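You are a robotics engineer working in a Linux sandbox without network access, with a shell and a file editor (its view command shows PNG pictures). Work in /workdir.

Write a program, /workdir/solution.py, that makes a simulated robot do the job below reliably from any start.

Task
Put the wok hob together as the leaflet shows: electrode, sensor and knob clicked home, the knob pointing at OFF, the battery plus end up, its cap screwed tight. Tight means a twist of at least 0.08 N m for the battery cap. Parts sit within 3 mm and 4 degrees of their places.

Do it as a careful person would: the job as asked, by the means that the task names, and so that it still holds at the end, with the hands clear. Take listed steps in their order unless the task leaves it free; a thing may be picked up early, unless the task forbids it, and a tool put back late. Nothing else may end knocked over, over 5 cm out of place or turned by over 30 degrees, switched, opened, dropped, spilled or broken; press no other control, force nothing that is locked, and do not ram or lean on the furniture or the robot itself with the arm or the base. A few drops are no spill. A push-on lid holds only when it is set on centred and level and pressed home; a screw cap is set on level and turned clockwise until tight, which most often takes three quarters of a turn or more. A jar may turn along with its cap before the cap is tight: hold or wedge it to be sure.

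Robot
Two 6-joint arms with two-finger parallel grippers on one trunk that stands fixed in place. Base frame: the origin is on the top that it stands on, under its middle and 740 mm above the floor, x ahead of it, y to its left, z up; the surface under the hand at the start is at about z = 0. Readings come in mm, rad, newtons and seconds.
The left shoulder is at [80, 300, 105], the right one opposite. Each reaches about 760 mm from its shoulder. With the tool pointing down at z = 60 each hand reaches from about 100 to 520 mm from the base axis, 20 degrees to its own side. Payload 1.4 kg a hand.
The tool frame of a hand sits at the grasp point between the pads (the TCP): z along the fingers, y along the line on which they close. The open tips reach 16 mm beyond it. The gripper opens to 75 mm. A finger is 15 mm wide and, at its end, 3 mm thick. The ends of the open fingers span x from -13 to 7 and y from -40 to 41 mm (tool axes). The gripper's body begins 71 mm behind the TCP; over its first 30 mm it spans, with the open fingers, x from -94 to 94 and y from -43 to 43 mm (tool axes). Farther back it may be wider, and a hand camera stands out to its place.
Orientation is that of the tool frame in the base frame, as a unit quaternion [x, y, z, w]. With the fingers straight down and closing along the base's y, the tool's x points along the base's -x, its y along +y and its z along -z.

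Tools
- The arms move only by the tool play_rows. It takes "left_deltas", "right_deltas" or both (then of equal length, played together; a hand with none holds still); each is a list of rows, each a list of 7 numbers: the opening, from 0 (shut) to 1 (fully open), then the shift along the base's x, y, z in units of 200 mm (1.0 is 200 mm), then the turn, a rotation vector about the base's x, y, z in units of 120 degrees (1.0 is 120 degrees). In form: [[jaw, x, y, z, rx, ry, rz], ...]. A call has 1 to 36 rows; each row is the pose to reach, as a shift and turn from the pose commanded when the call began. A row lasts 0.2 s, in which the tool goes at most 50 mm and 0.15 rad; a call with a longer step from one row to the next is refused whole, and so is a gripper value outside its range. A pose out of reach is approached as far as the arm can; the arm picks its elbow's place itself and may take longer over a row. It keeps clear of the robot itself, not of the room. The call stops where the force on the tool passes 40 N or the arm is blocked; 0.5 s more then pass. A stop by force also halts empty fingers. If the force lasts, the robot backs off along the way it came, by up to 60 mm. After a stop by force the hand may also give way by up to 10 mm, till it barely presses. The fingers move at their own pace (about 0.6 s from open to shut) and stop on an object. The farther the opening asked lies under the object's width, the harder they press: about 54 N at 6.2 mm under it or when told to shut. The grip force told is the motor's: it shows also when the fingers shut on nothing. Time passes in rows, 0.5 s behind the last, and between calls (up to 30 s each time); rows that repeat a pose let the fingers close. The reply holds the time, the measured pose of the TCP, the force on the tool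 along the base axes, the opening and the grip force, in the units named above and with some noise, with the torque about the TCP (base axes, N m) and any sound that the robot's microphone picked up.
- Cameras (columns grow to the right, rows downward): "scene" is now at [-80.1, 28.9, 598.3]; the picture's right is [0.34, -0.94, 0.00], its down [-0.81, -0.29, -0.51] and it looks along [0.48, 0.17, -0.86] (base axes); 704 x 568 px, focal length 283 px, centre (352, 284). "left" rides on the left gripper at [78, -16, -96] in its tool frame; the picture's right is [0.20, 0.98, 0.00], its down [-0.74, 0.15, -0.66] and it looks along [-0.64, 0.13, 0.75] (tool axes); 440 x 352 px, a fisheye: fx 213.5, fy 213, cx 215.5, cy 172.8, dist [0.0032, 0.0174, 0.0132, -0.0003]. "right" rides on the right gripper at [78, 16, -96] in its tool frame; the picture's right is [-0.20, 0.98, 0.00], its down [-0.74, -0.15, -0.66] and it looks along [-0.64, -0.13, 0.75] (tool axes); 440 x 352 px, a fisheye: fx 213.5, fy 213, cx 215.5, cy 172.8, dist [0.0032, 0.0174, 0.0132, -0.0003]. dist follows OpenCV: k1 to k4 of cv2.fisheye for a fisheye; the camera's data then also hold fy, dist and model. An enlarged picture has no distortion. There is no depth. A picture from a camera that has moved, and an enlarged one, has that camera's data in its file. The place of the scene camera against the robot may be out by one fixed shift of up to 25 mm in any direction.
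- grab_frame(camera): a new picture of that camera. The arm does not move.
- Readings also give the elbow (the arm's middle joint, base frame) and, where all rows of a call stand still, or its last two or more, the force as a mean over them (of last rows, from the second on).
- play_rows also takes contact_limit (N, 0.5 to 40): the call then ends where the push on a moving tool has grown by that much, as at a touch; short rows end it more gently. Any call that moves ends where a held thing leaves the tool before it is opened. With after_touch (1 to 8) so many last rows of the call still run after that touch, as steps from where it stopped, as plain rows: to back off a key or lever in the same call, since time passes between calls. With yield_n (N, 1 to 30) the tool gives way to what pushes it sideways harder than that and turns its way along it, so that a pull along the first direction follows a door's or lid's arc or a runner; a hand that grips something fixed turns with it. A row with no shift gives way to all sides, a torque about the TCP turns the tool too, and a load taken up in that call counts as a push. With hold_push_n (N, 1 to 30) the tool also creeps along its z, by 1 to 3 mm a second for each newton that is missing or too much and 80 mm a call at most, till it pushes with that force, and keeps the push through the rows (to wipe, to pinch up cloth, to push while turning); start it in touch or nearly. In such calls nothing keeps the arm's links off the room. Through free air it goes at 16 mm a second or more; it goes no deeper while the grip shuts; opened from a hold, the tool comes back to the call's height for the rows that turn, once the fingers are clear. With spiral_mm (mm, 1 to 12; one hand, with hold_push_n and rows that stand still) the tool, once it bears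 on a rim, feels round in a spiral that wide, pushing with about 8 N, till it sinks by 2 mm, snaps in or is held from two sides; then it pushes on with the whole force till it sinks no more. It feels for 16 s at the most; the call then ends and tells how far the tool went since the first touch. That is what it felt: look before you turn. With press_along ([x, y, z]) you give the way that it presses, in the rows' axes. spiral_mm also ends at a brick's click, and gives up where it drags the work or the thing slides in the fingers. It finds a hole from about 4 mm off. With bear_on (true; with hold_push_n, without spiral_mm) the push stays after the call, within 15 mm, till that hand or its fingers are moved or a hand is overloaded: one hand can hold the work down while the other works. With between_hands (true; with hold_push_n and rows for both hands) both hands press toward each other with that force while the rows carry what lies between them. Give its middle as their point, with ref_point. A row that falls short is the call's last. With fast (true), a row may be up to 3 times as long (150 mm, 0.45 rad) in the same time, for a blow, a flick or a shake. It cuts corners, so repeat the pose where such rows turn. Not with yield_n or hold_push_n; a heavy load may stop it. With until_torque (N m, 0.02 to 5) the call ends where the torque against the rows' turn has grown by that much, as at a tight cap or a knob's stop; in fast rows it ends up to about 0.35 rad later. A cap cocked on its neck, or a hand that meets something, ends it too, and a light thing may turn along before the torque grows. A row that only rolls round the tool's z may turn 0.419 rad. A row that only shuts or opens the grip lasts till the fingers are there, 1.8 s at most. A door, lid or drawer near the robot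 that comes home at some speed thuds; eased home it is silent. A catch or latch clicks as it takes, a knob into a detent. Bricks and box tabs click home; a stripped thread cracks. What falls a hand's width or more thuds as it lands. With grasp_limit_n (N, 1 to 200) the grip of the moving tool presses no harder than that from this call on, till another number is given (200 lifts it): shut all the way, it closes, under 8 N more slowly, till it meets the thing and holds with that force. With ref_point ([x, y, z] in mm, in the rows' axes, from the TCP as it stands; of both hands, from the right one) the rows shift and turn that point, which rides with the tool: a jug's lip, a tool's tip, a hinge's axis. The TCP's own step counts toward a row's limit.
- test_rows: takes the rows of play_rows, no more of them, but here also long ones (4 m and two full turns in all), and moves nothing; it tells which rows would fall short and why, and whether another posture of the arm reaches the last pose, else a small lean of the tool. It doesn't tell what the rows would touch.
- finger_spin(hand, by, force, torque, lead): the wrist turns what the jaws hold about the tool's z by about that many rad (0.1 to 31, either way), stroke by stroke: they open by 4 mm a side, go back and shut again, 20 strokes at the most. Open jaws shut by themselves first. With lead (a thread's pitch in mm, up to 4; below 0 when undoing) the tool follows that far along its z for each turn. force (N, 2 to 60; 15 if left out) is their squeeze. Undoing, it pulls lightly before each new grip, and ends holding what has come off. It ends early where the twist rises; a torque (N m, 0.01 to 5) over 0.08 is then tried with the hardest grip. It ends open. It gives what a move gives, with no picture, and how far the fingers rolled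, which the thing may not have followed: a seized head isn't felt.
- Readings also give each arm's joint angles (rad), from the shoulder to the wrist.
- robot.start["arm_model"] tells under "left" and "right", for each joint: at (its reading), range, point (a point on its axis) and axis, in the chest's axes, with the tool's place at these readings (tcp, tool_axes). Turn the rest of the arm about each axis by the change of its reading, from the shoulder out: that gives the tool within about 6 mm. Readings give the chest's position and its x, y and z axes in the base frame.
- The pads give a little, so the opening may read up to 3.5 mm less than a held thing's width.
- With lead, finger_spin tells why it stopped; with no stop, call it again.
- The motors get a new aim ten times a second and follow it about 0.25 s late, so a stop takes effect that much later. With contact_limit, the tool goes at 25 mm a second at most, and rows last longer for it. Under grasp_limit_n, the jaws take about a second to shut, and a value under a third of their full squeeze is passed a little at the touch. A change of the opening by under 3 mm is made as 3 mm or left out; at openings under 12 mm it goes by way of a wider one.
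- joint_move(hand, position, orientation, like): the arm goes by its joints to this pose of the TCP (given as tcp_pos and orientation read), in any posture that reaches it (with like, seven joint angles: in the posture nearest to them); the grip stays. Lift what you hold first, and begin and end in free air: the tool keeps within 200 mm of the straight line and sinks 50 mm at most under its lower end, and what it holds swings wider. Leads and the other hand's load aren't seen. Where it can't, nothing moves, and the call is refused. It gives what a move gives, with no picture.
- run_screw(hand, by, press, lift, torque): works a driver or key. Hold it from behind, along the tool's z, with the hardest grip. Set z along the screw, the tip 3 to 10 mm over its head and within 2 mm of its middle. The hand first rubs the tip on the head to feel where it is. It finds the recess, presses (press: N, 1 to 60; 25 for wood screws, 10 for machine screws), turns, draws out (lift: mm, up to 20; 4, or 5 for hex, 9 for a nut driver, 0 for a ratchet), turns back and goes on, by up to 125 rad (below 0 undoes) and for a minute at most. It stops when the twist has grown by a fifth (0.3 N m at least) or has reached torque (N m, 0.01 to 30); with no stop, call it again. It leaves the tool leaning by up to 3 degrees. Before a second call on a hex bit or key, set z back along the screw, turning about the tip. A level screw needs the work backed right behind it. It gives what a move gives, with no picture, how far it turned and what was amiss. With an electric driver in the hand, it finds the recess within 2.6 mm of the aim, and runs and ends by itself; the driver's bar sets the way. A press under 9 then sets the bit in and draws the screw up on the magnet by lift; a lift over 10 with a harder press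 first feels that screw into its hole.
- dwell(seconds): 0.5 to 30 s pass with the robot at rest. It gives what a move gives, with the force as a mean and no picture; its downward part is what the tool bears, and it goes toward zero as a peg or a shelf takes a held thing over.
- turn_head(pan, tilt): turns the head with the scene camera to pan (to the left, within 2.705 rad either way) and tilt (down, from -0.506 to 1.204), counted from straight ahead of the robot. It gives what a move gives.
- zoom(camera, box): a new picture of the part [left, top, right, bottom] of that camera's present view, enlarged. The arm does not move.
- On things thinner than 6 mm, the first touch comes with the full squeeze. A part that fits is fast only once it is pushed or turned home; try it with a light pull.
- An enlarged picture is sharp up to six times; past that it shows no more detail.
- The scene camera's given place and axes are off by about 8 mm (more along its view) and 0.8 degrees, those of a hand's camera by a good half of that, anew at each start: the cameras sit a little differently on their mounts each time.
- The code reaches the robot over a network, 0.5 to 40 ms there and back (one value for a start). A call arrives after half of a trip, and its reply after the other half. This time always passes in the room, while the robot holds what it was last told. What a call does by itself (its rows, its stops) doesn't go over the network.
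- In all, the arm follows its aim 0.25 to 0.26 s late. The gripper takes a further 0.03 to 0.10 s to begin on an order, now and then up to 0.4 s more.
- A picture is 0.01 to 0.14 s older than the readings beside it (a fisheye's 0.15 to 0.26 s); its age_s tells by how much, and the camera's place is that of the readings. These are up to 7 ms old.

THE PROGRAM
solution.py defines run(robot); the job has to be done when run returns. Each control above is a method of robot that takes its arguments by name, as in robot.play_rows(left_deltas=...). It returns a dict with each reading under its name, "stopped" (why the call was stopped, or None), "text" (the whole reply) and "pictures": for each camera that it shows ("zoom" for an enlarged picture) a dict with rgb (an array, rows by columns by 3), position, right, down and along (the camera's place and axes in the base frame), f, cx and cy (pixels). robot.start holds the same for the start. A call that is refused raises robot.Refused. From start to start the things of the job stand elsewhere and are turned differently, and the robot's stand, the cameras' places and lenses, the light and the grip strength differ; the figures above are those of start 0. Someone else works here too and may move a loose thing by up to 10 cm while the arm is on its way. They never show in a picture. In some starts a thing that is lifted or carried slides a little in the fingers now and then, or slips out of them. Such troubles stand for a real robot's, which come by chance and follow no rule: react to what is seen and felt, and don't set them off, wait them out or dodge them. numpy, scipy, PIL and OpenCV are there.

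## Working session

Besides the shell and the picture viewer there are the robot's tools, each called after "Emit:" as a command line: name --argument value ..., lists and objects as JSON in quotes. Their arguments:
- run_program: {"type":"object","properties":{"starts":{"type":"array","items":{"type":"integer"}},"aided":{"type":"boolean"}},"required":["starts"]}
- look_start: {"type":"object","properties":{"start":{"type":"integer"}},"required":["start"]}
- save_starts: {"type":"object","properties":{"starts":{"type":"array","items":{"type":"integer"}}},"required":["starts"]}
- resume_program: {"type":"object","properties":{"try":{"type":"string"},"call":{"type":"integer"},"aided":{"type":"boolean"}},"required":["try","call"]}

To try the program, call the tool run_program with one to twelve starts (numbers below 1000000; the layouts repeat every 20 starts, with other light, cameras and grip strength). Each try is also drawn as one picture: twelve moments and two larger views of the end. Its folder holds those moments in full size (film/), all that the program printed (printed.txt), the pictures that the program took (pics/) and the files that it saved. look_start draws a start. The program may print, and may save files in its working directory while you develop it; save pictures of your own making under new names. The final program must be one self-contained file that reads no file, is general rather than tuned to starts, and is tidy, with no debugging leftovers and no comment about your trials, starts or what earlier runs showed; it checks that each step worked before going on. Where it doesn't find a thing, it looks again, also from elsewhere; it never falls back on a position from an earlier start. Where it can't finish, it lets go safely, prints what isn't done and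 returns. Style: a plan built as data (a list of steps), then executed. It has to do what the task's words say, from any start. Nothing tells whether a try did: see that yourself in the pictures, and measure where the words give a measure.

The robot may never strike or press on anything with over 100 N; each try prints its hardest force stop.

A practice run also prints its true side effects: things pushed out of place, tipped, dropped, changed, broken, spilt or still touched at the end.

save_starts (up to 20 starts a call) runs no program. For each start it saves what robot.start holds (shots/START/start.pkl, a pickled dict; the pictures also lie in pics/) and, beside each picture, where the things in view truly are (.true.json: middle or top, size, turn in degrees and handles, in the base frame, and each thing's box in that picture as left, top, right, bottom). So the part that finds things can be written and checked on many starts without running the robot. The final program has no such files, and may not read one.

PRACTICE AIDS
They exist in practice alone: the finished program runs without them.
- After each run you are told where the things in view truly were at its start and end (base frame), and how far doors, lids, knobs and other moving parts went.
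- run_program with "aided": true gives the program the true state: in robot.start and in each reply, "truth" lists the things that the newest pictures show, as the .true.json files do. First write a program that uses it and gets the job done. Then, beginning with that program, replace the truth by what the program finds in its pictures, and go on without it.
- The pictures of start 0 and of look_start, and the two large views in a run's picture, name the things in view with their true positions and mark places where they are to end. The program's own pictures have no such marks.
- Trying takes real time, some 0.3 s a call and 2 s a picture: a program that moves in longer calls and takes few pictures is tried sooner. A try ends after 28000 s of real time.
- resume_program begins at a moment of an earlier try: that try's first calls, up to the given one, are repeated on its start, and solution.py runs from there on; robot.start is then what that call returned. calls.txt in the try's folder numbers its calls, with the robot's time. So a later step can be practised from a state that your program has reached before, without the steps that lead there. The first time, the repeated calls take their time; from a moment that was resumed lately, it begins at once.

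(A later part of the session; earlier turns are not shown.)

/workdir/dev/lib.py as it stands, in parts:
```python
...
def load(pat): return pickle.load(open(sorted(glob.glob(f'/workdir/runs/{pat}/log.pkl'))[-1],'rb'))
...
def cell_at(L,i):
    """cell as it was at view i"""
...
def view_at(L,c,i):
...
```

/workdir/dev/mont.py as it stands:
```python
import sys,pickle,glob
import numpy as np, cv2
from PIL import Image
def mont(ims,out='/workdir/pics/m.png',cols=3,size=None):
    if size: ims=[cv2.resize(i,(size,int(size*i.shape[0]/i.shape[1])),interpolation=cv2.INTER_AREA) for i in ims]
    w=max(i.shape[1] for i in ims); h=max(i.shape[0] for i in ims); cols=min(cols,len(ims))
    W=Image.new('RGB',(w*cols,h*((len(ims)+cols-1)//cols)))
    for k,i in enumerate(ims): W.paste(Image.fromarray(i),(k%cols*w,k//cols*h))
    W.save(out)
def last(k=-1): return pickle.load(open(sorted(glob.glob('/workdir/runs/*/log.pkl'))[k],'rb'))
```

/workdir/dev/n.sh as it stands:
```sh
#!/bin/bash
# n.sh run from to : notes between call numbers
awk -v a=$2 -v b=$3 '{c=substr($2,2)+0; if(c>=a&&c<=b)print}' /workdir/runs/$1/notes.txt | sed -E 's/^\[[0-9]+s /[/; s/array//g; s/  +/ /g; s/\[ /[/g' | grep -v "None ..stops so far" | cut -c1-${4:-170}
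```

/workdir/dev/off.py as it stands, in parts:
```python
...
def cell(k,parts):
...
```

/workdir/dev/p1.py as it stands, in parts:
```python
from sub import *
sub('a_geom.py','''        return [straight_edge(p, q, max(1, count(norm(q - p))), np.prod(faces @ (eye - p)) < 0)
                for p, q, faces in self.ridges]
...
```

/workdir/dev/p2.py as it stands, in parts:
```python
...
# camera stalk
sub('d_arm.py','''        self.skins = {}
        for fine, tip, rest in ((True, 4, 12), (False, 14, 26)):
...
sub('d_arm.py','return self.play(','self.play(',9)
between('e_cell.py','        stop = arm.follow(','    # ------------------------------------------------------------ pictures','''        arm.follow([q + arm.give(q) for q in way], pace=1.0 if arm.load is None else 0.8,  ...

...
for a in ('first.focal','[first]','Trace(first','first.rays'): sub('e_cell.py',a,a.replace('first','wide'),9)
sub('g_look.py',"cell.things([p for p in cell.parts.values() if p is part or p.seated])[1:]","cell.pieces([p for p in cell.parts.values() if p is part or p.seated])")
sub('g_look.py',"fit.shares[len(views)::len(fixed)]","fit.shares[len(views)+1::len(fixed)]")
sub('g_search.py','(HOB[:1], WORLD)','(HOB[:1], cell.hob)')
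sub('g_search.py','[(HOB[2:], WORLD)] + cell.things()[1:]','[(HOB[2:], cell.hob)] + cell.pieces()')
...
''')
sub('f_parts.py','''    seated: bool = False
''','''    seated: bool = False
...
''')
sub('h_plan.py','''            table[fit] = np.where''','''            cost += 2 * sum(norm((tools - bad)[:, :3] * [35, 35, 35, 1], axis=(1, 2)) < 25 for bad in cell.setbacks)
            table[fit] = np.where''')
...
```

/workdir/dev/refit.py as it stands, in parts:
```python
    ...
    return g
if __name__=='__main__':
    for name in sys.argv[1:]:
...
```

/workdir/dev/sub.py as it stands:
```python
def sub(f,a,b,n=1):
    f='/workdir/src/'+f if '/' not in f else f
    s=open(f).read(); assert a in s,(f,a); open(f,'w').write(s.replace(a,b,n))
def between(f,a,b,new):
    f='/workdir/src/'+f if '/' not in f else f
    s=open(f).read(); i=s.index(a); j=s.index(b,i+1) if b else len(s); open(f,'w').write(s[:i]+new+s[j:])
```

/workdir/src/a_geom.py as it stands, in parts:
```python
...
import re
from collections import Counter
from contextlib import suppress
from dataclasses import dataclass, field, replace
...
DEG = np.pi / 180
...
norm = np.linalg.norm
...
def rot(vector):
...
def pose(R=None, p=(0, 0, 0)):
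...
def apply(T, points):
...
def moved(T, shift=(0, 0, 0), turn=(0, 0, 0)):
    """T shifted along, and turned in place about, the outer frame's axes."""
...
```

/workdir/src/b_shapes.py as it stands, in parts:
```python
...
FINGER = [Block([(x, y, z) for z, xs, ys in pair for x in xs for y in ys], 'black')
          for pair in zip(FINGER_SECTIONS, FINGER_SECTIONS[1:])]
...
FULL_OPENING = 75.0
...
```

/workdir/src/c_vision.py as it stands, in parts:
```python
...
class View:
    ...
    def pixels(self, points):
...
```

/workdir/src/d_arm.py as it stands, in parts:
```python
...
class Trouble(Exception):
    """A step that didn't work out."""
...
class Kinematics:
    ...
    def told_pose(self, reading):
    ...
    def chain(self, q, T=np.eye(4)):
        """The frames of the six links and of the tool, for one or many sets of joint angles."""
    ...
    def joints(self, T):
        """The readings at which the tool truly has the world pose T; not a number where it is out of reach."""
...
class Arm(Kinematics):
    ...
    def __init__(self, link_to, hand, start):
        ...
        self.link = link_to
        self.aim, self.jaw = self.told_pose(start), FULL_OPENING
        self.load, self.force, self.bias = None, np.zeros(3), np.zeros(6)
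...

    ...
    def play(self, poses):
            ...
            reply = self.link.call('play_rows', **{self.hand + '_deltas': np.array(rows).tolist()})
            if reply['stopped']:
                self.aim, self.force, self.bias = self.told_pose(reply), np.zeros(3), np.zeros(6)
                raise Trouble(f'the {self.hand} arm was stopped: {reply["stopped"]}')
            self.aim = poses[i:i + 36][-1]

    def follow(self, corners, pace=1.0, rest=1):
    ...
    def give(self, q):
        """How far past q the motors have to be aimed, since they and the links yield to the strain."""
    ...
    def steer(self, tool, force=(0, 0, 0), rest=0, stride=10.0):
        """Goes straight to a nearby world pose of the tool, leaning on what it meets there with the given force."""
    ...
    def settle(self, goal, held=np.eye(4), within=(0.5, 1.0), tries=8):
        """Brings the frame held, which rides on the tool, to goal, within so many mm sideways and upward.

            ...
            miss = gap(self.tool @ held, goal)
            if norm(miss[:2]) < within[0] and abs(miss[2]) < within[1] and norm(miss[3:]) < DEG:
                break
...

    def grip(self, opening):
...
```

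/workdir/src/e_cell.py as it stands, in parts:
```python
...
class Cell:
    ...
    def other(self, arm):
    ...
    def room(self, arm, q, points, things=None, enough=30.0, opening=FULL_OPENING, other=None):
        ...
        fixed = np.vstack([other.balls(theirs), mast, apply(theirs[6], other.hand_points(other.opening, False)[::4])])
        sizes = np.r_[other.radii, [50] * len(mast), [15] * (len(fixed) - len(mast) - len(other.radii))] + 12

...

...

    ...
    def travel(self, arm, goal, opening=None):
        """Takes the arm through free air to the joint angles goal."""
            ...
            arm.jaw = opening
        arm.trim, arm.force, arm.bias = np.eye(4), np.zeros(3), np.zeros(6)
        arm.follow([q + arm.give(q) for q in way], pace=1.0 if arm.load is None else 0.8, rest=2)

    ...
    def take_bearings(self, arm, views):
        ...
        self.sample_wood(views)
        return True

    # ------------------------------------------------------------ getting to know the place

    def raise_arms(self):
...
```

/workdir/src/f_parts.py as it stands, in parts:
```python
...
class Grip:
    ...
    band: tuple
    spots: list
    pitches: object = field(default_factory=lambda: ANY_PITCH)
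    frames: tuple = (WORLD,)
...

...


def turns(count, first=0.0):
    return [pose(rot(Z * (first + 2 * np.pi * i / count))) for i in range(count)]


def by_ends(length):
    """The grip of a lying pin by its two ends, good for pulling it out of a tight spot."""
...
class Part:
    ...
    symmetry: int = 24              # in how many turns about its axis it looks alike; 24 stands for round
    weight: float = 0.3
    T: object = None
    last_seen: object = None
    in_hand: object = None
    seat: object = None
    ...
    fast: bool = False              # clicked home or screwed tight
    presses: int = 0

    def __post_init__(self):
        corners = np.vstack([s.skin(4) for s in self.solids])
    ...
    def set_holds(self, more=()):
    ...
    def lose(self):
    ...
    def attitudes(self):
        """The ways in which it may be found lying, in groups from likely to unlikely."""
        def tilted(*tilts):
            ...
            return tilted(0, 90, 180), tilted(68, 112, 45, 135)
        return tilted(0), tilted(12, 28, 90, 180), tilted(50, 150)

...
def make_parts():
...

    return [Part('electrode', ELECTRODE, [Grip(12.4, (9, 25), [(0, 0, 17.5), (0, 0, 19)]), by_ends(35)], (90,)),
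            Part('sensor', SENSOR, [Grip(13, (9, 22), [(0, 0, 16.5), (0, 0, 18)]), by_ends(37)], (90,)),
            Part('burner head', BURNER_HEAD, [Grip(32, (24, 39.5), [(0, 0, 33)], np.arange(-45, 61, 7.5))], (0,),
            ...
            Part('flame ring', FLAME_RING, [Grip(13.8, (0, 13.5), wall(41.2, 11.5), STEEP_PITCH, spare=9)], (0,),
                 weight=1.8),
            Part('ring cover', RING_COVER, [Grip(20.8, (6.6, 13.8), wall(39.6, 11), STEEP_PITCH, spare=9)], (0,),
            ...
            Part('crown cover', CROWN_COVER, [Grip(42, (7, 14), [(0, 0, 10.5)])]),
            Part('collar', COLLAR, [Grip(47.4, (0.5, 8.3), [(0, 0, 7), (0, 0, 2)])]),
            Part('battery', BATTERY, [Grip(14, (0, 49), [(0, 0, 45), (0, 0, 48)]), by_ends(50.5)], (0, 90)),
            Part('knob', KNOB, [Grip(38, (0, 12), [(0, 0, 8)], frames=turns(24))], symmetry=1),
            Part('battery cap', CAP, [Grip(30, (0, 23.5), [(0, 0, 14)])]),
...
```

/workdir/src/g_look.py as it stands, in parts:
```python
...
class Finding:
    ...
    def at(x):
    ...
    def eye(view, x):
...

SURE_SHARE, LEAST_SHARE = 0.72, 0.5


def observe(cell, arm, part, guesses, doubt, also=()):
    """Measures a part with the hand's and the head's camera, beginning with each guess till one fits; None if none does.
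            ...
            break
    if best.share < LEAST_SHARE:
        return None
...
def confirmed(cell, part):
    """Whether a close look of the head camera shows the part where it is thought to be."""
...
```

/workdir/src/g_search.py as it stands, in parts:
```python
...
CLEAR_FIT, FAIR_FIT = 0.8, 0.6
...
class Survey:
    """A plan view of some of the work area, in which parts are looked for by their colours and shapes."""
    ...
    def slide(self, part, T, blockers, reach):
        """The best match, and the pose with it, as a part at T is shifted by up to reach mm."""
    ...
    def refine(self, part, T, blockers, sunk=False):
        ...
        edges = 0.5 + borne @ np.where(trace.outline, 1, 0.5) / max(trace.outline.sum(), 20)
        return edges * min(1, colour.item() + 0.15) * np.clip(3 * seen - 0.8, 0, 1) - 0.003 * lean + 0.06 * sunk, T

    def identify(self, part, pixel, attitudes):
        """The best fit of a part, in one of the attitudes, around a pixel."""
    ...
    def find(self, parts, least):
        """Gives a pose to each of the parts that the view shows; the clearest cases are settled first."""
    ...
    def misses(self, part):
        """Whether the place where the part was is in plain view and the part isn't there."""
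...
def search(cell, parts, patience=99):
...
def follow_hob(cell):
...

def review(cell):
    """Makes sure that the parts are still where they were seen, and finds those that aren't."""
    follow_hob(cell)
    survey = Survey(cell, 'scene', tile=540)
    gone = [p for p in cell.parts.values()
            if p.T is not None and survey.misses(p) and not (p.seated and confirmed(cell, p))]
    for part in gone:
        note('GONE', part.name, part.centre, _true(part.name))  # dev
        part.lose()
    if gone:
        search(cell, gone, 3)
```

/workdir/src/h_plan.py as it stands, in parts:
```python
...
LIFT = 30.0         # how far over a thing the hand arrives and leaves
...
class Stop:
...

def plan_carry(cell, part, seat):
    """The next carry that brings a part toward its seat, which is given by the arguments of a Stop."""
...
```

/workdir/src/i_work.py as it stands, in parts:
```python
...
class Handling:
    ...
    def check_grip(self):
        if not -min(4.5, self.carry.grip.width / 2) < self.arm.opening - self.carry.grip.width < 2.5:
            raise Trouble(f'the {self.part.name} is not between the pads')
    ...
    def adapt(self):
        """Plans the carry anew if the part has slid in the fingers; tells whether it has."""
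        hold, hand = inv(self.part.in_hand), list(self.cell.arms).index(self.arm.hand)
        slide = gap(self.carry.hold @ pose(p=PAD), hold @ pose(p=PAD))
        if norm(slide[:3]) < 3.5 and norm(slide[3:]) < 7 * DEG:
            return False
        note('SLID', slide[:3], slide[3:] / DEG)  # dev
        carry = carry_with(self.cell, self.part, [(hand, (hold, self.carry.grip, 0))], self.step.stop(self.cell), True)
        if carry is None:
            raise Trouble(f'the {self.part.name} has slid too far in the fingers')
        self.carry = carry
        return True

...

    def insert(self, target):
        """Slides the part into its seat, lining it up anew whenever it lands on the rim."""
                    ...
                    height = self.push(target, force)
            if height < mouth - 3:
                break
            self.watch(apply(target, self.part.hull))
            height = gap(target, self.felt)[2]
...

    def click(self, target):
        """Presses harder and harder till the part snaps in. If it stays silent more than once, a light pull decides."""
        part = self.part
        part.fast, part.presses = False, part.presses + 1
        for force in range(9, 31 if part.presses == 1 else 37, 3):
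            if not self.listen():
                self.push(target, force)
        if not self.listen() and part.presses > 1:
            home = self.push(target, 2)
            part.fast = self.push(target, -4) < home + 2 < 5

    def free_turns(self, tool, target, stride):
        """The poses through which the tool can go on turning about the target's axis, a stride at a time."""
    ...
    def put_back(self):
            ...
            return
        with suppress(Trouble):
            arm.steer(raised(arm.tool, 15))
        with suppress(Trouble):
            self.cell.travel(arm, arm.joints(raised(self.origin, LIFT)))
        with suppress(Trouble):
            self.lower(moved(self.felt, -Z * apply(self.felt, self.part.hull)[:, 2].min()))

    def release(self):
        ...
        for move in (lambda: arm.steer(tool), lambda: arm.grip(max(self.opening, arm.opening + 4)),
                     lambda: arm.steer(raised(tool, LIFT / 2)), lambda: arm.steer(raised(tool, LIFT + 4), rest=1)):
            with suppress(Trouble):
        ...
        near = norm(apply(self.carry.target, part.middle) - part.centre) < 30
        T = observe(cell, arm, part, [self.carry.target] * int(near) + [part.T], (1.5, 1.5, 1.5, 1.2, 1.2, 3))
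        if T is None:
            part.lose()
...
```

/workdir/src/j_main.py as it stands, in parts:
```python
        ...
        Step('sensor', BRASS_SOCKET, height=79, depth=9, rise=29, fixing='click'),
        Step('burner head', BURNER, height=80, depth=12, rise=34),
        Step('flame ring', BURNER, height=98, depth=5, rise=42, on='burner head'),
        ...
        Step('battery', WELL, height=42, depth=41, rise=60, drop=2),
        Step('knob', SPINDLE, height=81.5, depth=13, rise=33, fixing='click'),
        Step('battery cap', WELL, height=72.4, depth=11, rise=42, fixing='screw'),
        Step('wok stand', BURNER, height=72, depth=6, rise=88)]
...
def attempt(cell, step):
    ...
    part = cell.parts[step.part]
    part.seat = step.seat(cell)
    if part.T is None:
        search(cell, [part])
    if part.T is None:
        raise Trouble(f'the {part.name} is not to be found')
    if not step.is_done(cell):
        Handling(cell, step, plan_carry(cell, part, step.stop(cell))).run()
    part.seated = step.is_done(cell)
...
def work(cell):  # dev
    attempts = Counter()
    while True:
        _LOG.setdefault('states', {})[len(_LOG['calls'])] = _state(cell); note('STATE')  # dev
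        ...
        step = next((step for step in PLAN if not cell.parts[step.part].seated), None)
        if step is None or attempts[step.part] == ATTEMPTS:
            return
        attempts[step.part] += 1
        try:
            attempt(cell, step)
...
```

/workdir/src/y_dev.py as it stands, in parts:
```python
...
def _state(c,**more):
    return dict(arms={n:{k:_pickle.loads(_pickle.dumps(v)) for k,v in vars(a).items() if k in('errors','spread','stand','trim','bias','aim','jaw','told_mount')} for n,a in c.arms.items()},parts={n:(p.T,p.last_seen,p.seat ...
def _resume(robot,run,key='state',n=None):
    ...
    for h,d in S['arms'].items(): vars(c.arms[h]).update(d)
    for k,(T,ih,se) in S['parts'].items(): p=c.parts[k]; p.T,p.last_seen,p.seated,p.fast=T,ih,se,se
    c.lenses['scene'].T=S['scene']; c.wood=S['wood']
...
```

View /workdir/pics/m.png

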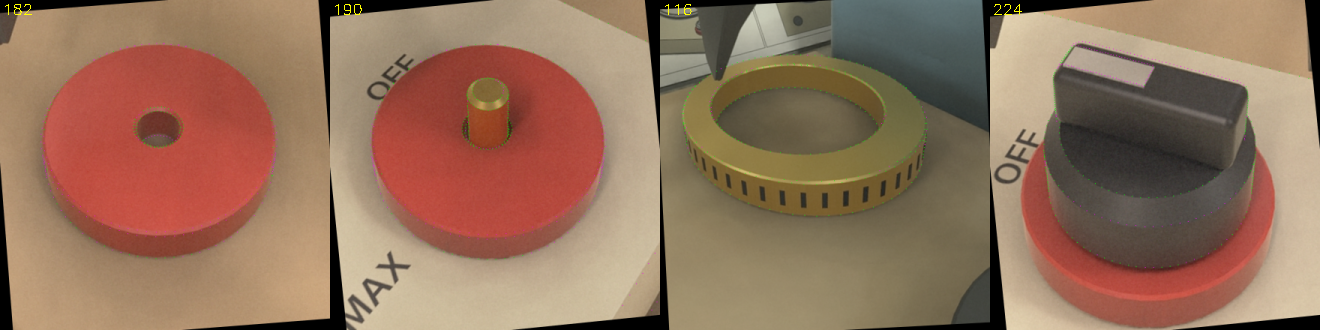

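```bash
cd /workdir/dev; python - <<'E'
from sub import *
# --- A: aim
sub('d_arm.py',"""            if reply['stopped']:
                self.aim, self.force, self.bias = self.told_pose(reply), np.zeros(3), np.zeros(6)
                raise Trouble(f'the {self.hand} arm was stopped: {reply["stopped"]}')
            self.aim = poses[i:i + 36][-1]
""",'''            halt = reply['stopped'] or ''.join(re.findall('out of reach.*', reply['text']))
            if halt:
                self.aim, self.force, self.bias, self.halted = self.told_pose(reply), np.zeros(3), np.zeros(6), True
                raise Trouble(f'the {self.hand} arm was halted: {halt}')
            self.aim = poses[i:i + 36][-1]

    def reset(self):
        """Forgets local corrections. At rest in free air, the arm also shows where a halt has left its aim."""
        self.trim, self.force, self.bias = np.eye(4), np.zeros(3), np.zeros(6)
        if self.halted:
            self.aim, self.halted = self.chain(self.q + self.give(self.q))[6], False
''')
sub('d_arm.py',"self.aim, self.jaw = self.told_pose(start), FULL_OPENING","self.aim, self.jaw, self.halted = self.told_pose(start), FULL_OPENING, False")
sub('e_cell.py',"        arm.trim, arm.force, arm.bias = np.eye(4), np.zeros(3), np.zeros(6)\n","        arm.reset()\n")
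sub('e_cell.py',"sizes = np.r_[other.radii, [50]","sizes = np.r_[other.radii + 6, [50]")
# --- parts
sub('f_parts.py',"\n\ndef turns(",'''

class Shoulder(Grip):
    """A grip on a part's thin top, the fingertips just over the band's foot: there they can press without sliding."""

    def holds(self):
        for pitch, frame in itertools.product(np.arange(-30, 76, 7.5), self.frames):
            T = frame @ pose(rot(Y * (180 - pitch) * DEG)) @ pose(p=-PAD)
            yield moved(T, Z * (self.band[0] + 1.5 - apply(T, FINGER[0].corners)[:, 2].min())), self, 0.0


def turns(''')
sub('f_parts.py',"    spots: list\n","    spots: list = ()\n")
sub('f_parts.py',"    weight: float = 0.3\n","    weight: float = 0.3\n    shoulder: Shoulder = None\n    reversible: bool = False        # alike either way up\n")
sub('f_parts.py',"by_ends(35)], (90,)),","by_ends(35)], (90,),\n                 shoulder=Shoulder(2.4, (29, 35))),")
sub('f_parts.py',"by_ends(37)], (90,)),","by_ends(37)], (90,),\n                 shoulder=Shoulder(6, (22, 31))),")
sub('f_parts.py',"                 weight=1.8),","                 weight=1.8, reversible=True),")
sub('f_parts.py',"[(0, 0, 7), (0, 0, 2)])]),","[(0, 0, 7), (0, 0, 2)])], (0,), reversible=True),")
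sub('f_parts.py',"frames=turns(24))], symmetry=1),","frames=turns(24))], symmetry=1,\n                 shoulder=Shoulder(11, (15, 26), frames=turns(2))),")
sub('f_parts.py',"""            return T
        return pose(rot(Z * heading""","""            return T
        if self.reversible and T[2, 2] < 0:
            T = T @ pose(rot(X * np.pi), 2 * self.middle)
        return pose(rot(Z * heading""")
sub('f_parts.py',"        return tilted(0), tilted(12, 28, 90, 180), tilted(50, 150)","        return tilted(0, 180), tilted(12, 28, 90), tilted(50, 150)")
# --- plan
sub('h_plan.py',"def plan_carry(",'''def plan_press(cell, part, seat):
    """The carry that presses a part home by its shoulder, or None."""
    part.set_holds(part.shoulder.holds())
    stops = [Stop(cell, part, part.T), Stop(cell, part, *seat)]
    stops[0].table[:, :len(part.regular_holds)] = np.inf
    return cheapest_carry(part, stops)[0]


def plan_carry(''')
sub('j_main.py',"        Handling(cell, step, plan_carry(cell, part, step.stop(cell))).run()","        press = part.shoulder and step.is_in(cell) and plan_press(cell, part, step.stop(cell))\n        Handling(cell, step, press or plan_carry(cell, part, step.stop(cell))).run()")
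sub('j_main.py',"height=81.5, depth=13","height=82, depth=12.5")
sub('j_main.py',"height=80, depth=12","height=79.7, depth=12.3")
sub('j_main.py',"height=72.4, depth=11","height=73, depth=10.4")
# --- work
sub('i_work.py',"""        if not -min(4.5, self.carry.grip.width / 2) < self.arm.opening - self.carry.grip.width < 2.5:""","""        grip = self.carry.grip
        if grip is not self.part.shoulder and not -min(4.5, grip.width / 2) < self.arm.opening - grip.width < 2.5:""")
sub('i_work.py',"""        if norm(slide[:3]) < 3.5 and norm(slide[3:]) < 7 * DEG:
            return False
""","""        amount = max(norm(slide[:3]), norm(slide[3:]) / DEG / 2)
        if amount < 3.5:
            return False
""")
sub('i_work.py',"""        if carry is None:
            raise Trouble(f'the {self.part.name} has slid too far in the fingers')
        self.carry = carry
        return True""","""        if carry is None and amount > 7:
            raise Trouble(f'the {self.part.name} has slid too far in the fingers')
        self.carry = carry or self.carry
        return carry is not None""")
sub('i_work.py','tells whether it has."""','tells whether it did."""')
between('i_work.py',"    def insert(","            if height < mouth - 3:\n                break\n            self.watch",'''    def feel_around(self, target, mouth):
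        """Bears lightly on the part and moves it in small circles till it sinks; tells how far over the target it is."""
        for shift in [0 * X] + [radius * spin[:3, 0] for radius in (1.5, 3) for spin in turns(5, radius)]:
            if self.push(moved(target, shift), 4) < mouth - 3:
                break
        return self.push(target, 3)

    def insert(self, target):
        """Slides the part into its seat, lining it up anew whenever it stays on the rim."""
        mouth = self.step.depth - self.step.drop
        for _ in range(4):
            height = self.lower(target, mouth)
            if height > mouth - 3:
                height = self.feel_around(target, mouth)
''')
between('i_work.py',"    def click(","    def free_turns",'''    def click(self, target):
        """Presses harder and harder till the part snaps in or the pads slide. If it stays silent, a light pull decides."""
        part, firm = self.part, self.carry.grip is self.part.shoulder
        part.fast, part.presses = False, part.presses + 1
        for force in range(9, 37 if firm else 28, 3):
            if self.listen() or self.push(target, force) < (-6 if firm else -3):
                break
        if not self.listen() and part.presses > 1:
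            home = self.push(target, 2)
            part.fast = self.push(target, -4) < home + 2 < 5

''')
sub('i_work.py',"""        with suppress(Trouble):
            arm.steer(raised(arm.tool, 15))
        with suppress(Trouble):
            self.cell.travel(arm, arm.joints(raised(self.origin, LIFT)))
""","""        with suppress(Trouble):
            arm.settle(raised(arm.tool, 20), within=(4, 4))
        with suppress(Trouble):
            self.cell.travel(arm, arm.joints(raised(self.origin, LIFT)))
            arm.settle(raised(self.origin, 20), within=(2, 1.5))
""")
sub('i_work.py',"lambda: arm.steer(raised(tool, LIFT / 2)), lambda: arm.steer(raised(tool, LIFT + 4), rest=1)):","lambda: arm.steer(raised(tool, LIFT / 2)), lambda: arm.settle(raised(tool, LIFT + 4), within=(6, 6))):")
sub('i_work.py',"(1.5, 1.5, 1.5, 1.2, 1.2, 3))\n","(1.5, 1.5, 1.5, 1.2, 1.2, 3),\n                    least=0.4 if near and self.origin is None else LEAST_SHARE)\n")
sub('g_look.py',"def observe(cell, arm, part, guesses, doubt, also=()):","def observe(cell, arm, part, guesses, doubt, also=(), least=LEAST_SHARE):")
sub('g_look.py',"    if best.share < LEAST_SHARE:","    if best.share < least:")
sub('g_look.py',"SURE_SHARE, LEAST_SHARE = 0.72, 0.5","SURE_SHARE, LEAST_SHARE = 0.75, 0.52")
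sub('d_arm.py',"and norm(miss[3:]) < DEG:","and norm(miss[3:]) < max(within[0], 1) * DEG:")
# --- review
between('g_search.py',"def review(",None,'''def review(cell):
    """Makes sure that the loose parts are still where they were seen, and finds those that aren't."""
    follow_hob(cell)
    survey, parts = Survey(cell, 'scene', tile=540), cell.parts.values()
    lost = [p for p in parts if p.T is None and p.last_seen is not None]
    gone = [p for p in parts if p.T is not None and not p.fast and survey.misses(p)
            and not (p.seated and (lost or confirmed(cell, p)))]
    seats = {part: part.T for part in gone if part.seated}
    for part in gone:
        note('GONE', part.name, part.centre, _true(part.name))  # dev
        part.lose()
    if gone:
        search(cell, lost + gone, 3)
    for part in (p for p in seats if p.T is None):
        part.T, part.seated = seats[part], True


''')
sub('y_dev.py',"parts={n:(p.T,p.last_seen,p.seated)","hob=c.hob,parts={n:(p.T,p.last_seen,p.seated)")
sub('y_dev.py',"p.T,p.last_seen,p.seated,p.fast=T,ih,se,se","p.T,p.last_seen,p.seated,p.fast=T,ih,se,se and k in('electrode','sensor','knob','battery cap')")
E
cat > re2.py <<'E'
# replay the first survey of a log
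from lib import *
import sys,lib
def replay(L,i):
    c=cell_at(L,i); it=iter(range(i,9999)); c.look=lambda *a,**k:view_at(L,c,next(it))
    if not len(c.wood['scene']): c.wood=list(L['states'].values())[0]['wood']
    return c
def first_survey(L):
    v=[int(re.search(r' v(\d+)',s)[1]) for s in L['notes'] if 'errors' in s][-1]; return v
if __name__=='__main__':
  for run in sys.argv[1:]:
    run,*at=run.split(':'); L=load(run); lib.note=lambda *a:None
    if at: c=replay(L,int(at[0])); s=Survey(c,'scene',np.array([-207,-154,70.]),190)
    else: c=replay(L,first_survey(L)); s=Survey(c,'scene')
    t=time.time(); s.find([p for p in c.parts.values() if p.T is None],FAIR_FIT); txt=f'{run[4:]} {time.time()-t:.0f}s'
    ref=list(L['states'].values())[0]['parts']
    for n,p in c.parts.items():
        if p.T is None: txt+=f' {n}:None'; continue
        if not at and ref[n][0] is not None and (norm(p.centre-apply(ref[n][0],p.middle))>2 or p.T[:3,2]@ref[n][0][:3,2]<.99): txt+=f' {n}:DIFF{p.centre}{p.T[:3,2]}'
        if p.height<3*p.radius and not p.reversible:
            T=p.T; px=s.view.pixels(p.centre); p.T=None; txt+=f' {n[:7]} '+'/'.join(f'{s.identify(p,px,[A])[0]:.2f}' for A in p.attitudes()[0]); p.T=T
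    print(txt,flush=True)
E
./n.sh 017_start15 664 671 100 | tail -4; python - <<'E'
from lib import *
L=load('017_start15'); print([(i,L['views'][i]['call'],L['calls'][L['views'][i]['call']-1]['kw']) for i in range(235,242)])
E
(python re2.py 017_start0 017_start2 017_start4 017_start7 > o1 & python re2.py 017_start10 017_start11 017_start12 017_start13 017_start15 > o2; wait; cat o1 o2)
```

```text
[c664 v235] STATE
[c665 v236] HOB 0.93 [0.04 -0.01 0. 0. 0. -0. ]
[c671 v242] found crown cover 0 1.10 [-209.54 -151.95 8.32] 1.27 true (([-207., -154., 8.]), 49.0, 1
[c671 v242] crown cover cost 1.74 [('L', 30, 42, 1.1, '')]
[(235, 665, {'camera': 'scene', 'box': [316.97623564583296, 190.8096599621261, 474.63014797635174, 318.0077028651583]}), (236, 666, {'camera': 'scene', 'box': [331.82594057971556, 159.06406844012847, 656.6924846047984, 421.17230282400214]}), (237, 667, {'camera': 'scene', 'box': [116.51796562520704, 132.21956805879384, 448.2078295490203, 399.83298099732497]}), (238, 668, {'camera': 'scene', 'box': [498.8699204126582, 329.86287247127507, 624.5191681471684, 431.23897007525494]}), (239, 669, {'camera': 'scene', 'box': [485.1021329985596, 260.07053784342577, 602.4354663318929, 354.7372045100924]}), (240, 670, {'camera': 'scene', 'box': [389.5080671805216, 309.7142006434104, 531.0156073487867, 423.88505691553337]}), (241, 671, {'camera': 'scene', 'box': [392.0226203752959, 245.54727342699874, 519.9419781053725, 348.7549370501287]})]
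start0 14s burner  1.19/0.34 ring co 1.07/0.39 crown 1.31/0.58 crown c 1.11/0.59 knob 0.96/0.63 battery 0.99/0.68 wok sta 0.92/0.00
start2 15s burner  1.19/0.46 ring co 1.10/0.37 crown 1.23/0.64 crown c 1.09/0.56 knob 1.02/0.45 battery 0.85/0.70 wok sta 0.90/0.00
start4 14s burner  1.16/0.48 ring co 1.10/0.39 crown 1.31/0.66 crown c 1.08/0.57 knob 1.03/0.58 battery 0.87/0.73 wok sta 0.86/0.00
start7 9s burner  1.07/0.50 ring co 1.07/0.38 crown 1.19/0.65 crown c 1.03/0.44 knob 1.06/0.56 battery 0.96/0.68 wok sta 0.85/0.00
start10 13s burner  1.10/0.44 ring co 1.09/0.37 crown 1.10/0.59 crown c 0.76/0.37 knob 0.21/0.57 battery 0.91/0.69 wok sta 0.85/0.00
start11 18s burner  1.19/0.31 ring co 1.26/0.43 crown 1.22/0.79 crown c 1.09/0.57 knob:None battery 0.94/0.63 wok sta 0.92/0.00
start12 15s burner  1.12/0.39 ring co 1.24/0.38 crown 1.28/0.67 crown c 1.09/0.60 knob 0.30/0.31 battery 0.96/0.74 wok sta 0.86/0.00
start13 11s burner  1.19/0.46 ring co 1.14/0.40 crown 1.23/0.59 crown c 1.10/0.60 knob 1.03/0.84 battery 0.93/0.69 wok sta 0.94/0.00
start15 11s burner  0.86/0.37 ring co 1.15/0.32 crown 1.11/0.57 crown c 1.01/0.54 knob 1.00/0.59 battery 0.87/0.65 wok sta 0.93/0.00
```

```bash
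cd /workdir/dev; python re2.py 017_start15:238; python - <<'E'
from lib import *
for k in (10,12):
    L=load(f'017_start{k}'); print([s for s in L['notes'] if 'found knob' in s])
E
```

```text
start15 0s burner  0.00/0.00 ring co 0.00/0.00 crown 0.00/0.00 crown c 1.10/1.18 knob 0.00/0.00 battery 0.00/0.00 wok sta 0.00/0.00
['[90s c66 v46] found knob 1 0.83 [-167.81  157.12   20.62] 27.45 true (array([-168.,  157.,   20.]), -88.0, 28, [-1.0, 41.0])']
['[106s c66 v46] found knob 1 0.94 [-165.86  215.57   21.35] 31.49 true (array([-166.,  216.,   21.]), -94.0, 32, [-1.0, 43.0])']
```

```bash
cd /workdir/dev; python - <<'E'
from sub import *
sub('g_search.py',"        return edges * min(1, colour.item() + 0.15) * np.clip(3 * seen - 0.8, 0, 1) - 0.003 * lean + 0.06 * sunk, T","        favour = 0.06 * sunk + 0.05 * (T[2, 2] < -0.99) - 0.003 * lean     # for poses that plainer ones can mimic\n        return edges * min(1, colour.item() + 0.15) * np.clip(3 * seen - 0.8, 0, 1) + favour, T")
sub('f_parts.py',"    presses: int = 0\n","    presses: int = 0\n    attempts: int = 0\n")
sub('j_main.py',"    attempts = Counter()\n","")
sub('j_main.py',"attempts[step.part] == ATTEMPTS:\n            return\n        attempts[step.part] += 1\n","cell.parts[step.part].attempts >= ATTEMPTS:\n            return\n")
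sub('j_main.py',"    part.seat = step.seat(cell)\n","    part.seat, part.attempts = step.seat(cell), part.attempts + 1\n")
sub('j_main.py',"        raise Trouble(f'the {part.name} is not to be found')","        part.attempts += ATTEMPTS // 3\n        raise Trouble(f'the {part.name} is not to be found')")
sub('a_geom.py',"from collections import Counter\n","")
E
./mk.sh; cat > q8.py <<'E'
from lib import *
for k in (11,15,2):
    L=load(f'017_start{k}'); c=cell_at(L,60)
    for s in PLAN:
        p=c.parts[s.part]; p.T=moved(s.seat(c),2.5*Z*(s.fixing=='click'))
        if p.shoulder: plan_press(c,p,s.stop(c))
E
python q8.py
```

```text
[2s c0 v0] electrode cost 0.52 [('L', 15, 2.4, 0.0, '')]
[2s c0 v0] sensor cost 0.49 [('L', 15, 6, 0.0, '')]
[2s c0 v0] knob cost 0.93 [('L', 15, 11, 0.0, '')]
[4s c0 v0] electrode cost 0.72 [('L', 23, 2.4, 0.0, '')]
[4s c0 v0] sensor cost 0.70 [('R', 23, 6, 0.0, '')]
[4s c0 v0] knob cost 1.11 [('R', 23, 11, 0.0, '')]
[5s c0 v0] electrode cost 0.56 [('L', 15, 2.4, 0.0, '')]
[6s c0 v0] sensor cost 0.61 [('L', 23, 6, 0.0, '')]
[6s c0 v0] knob cost 1.16 [('R', 23, 11, 0.0, '')]
```

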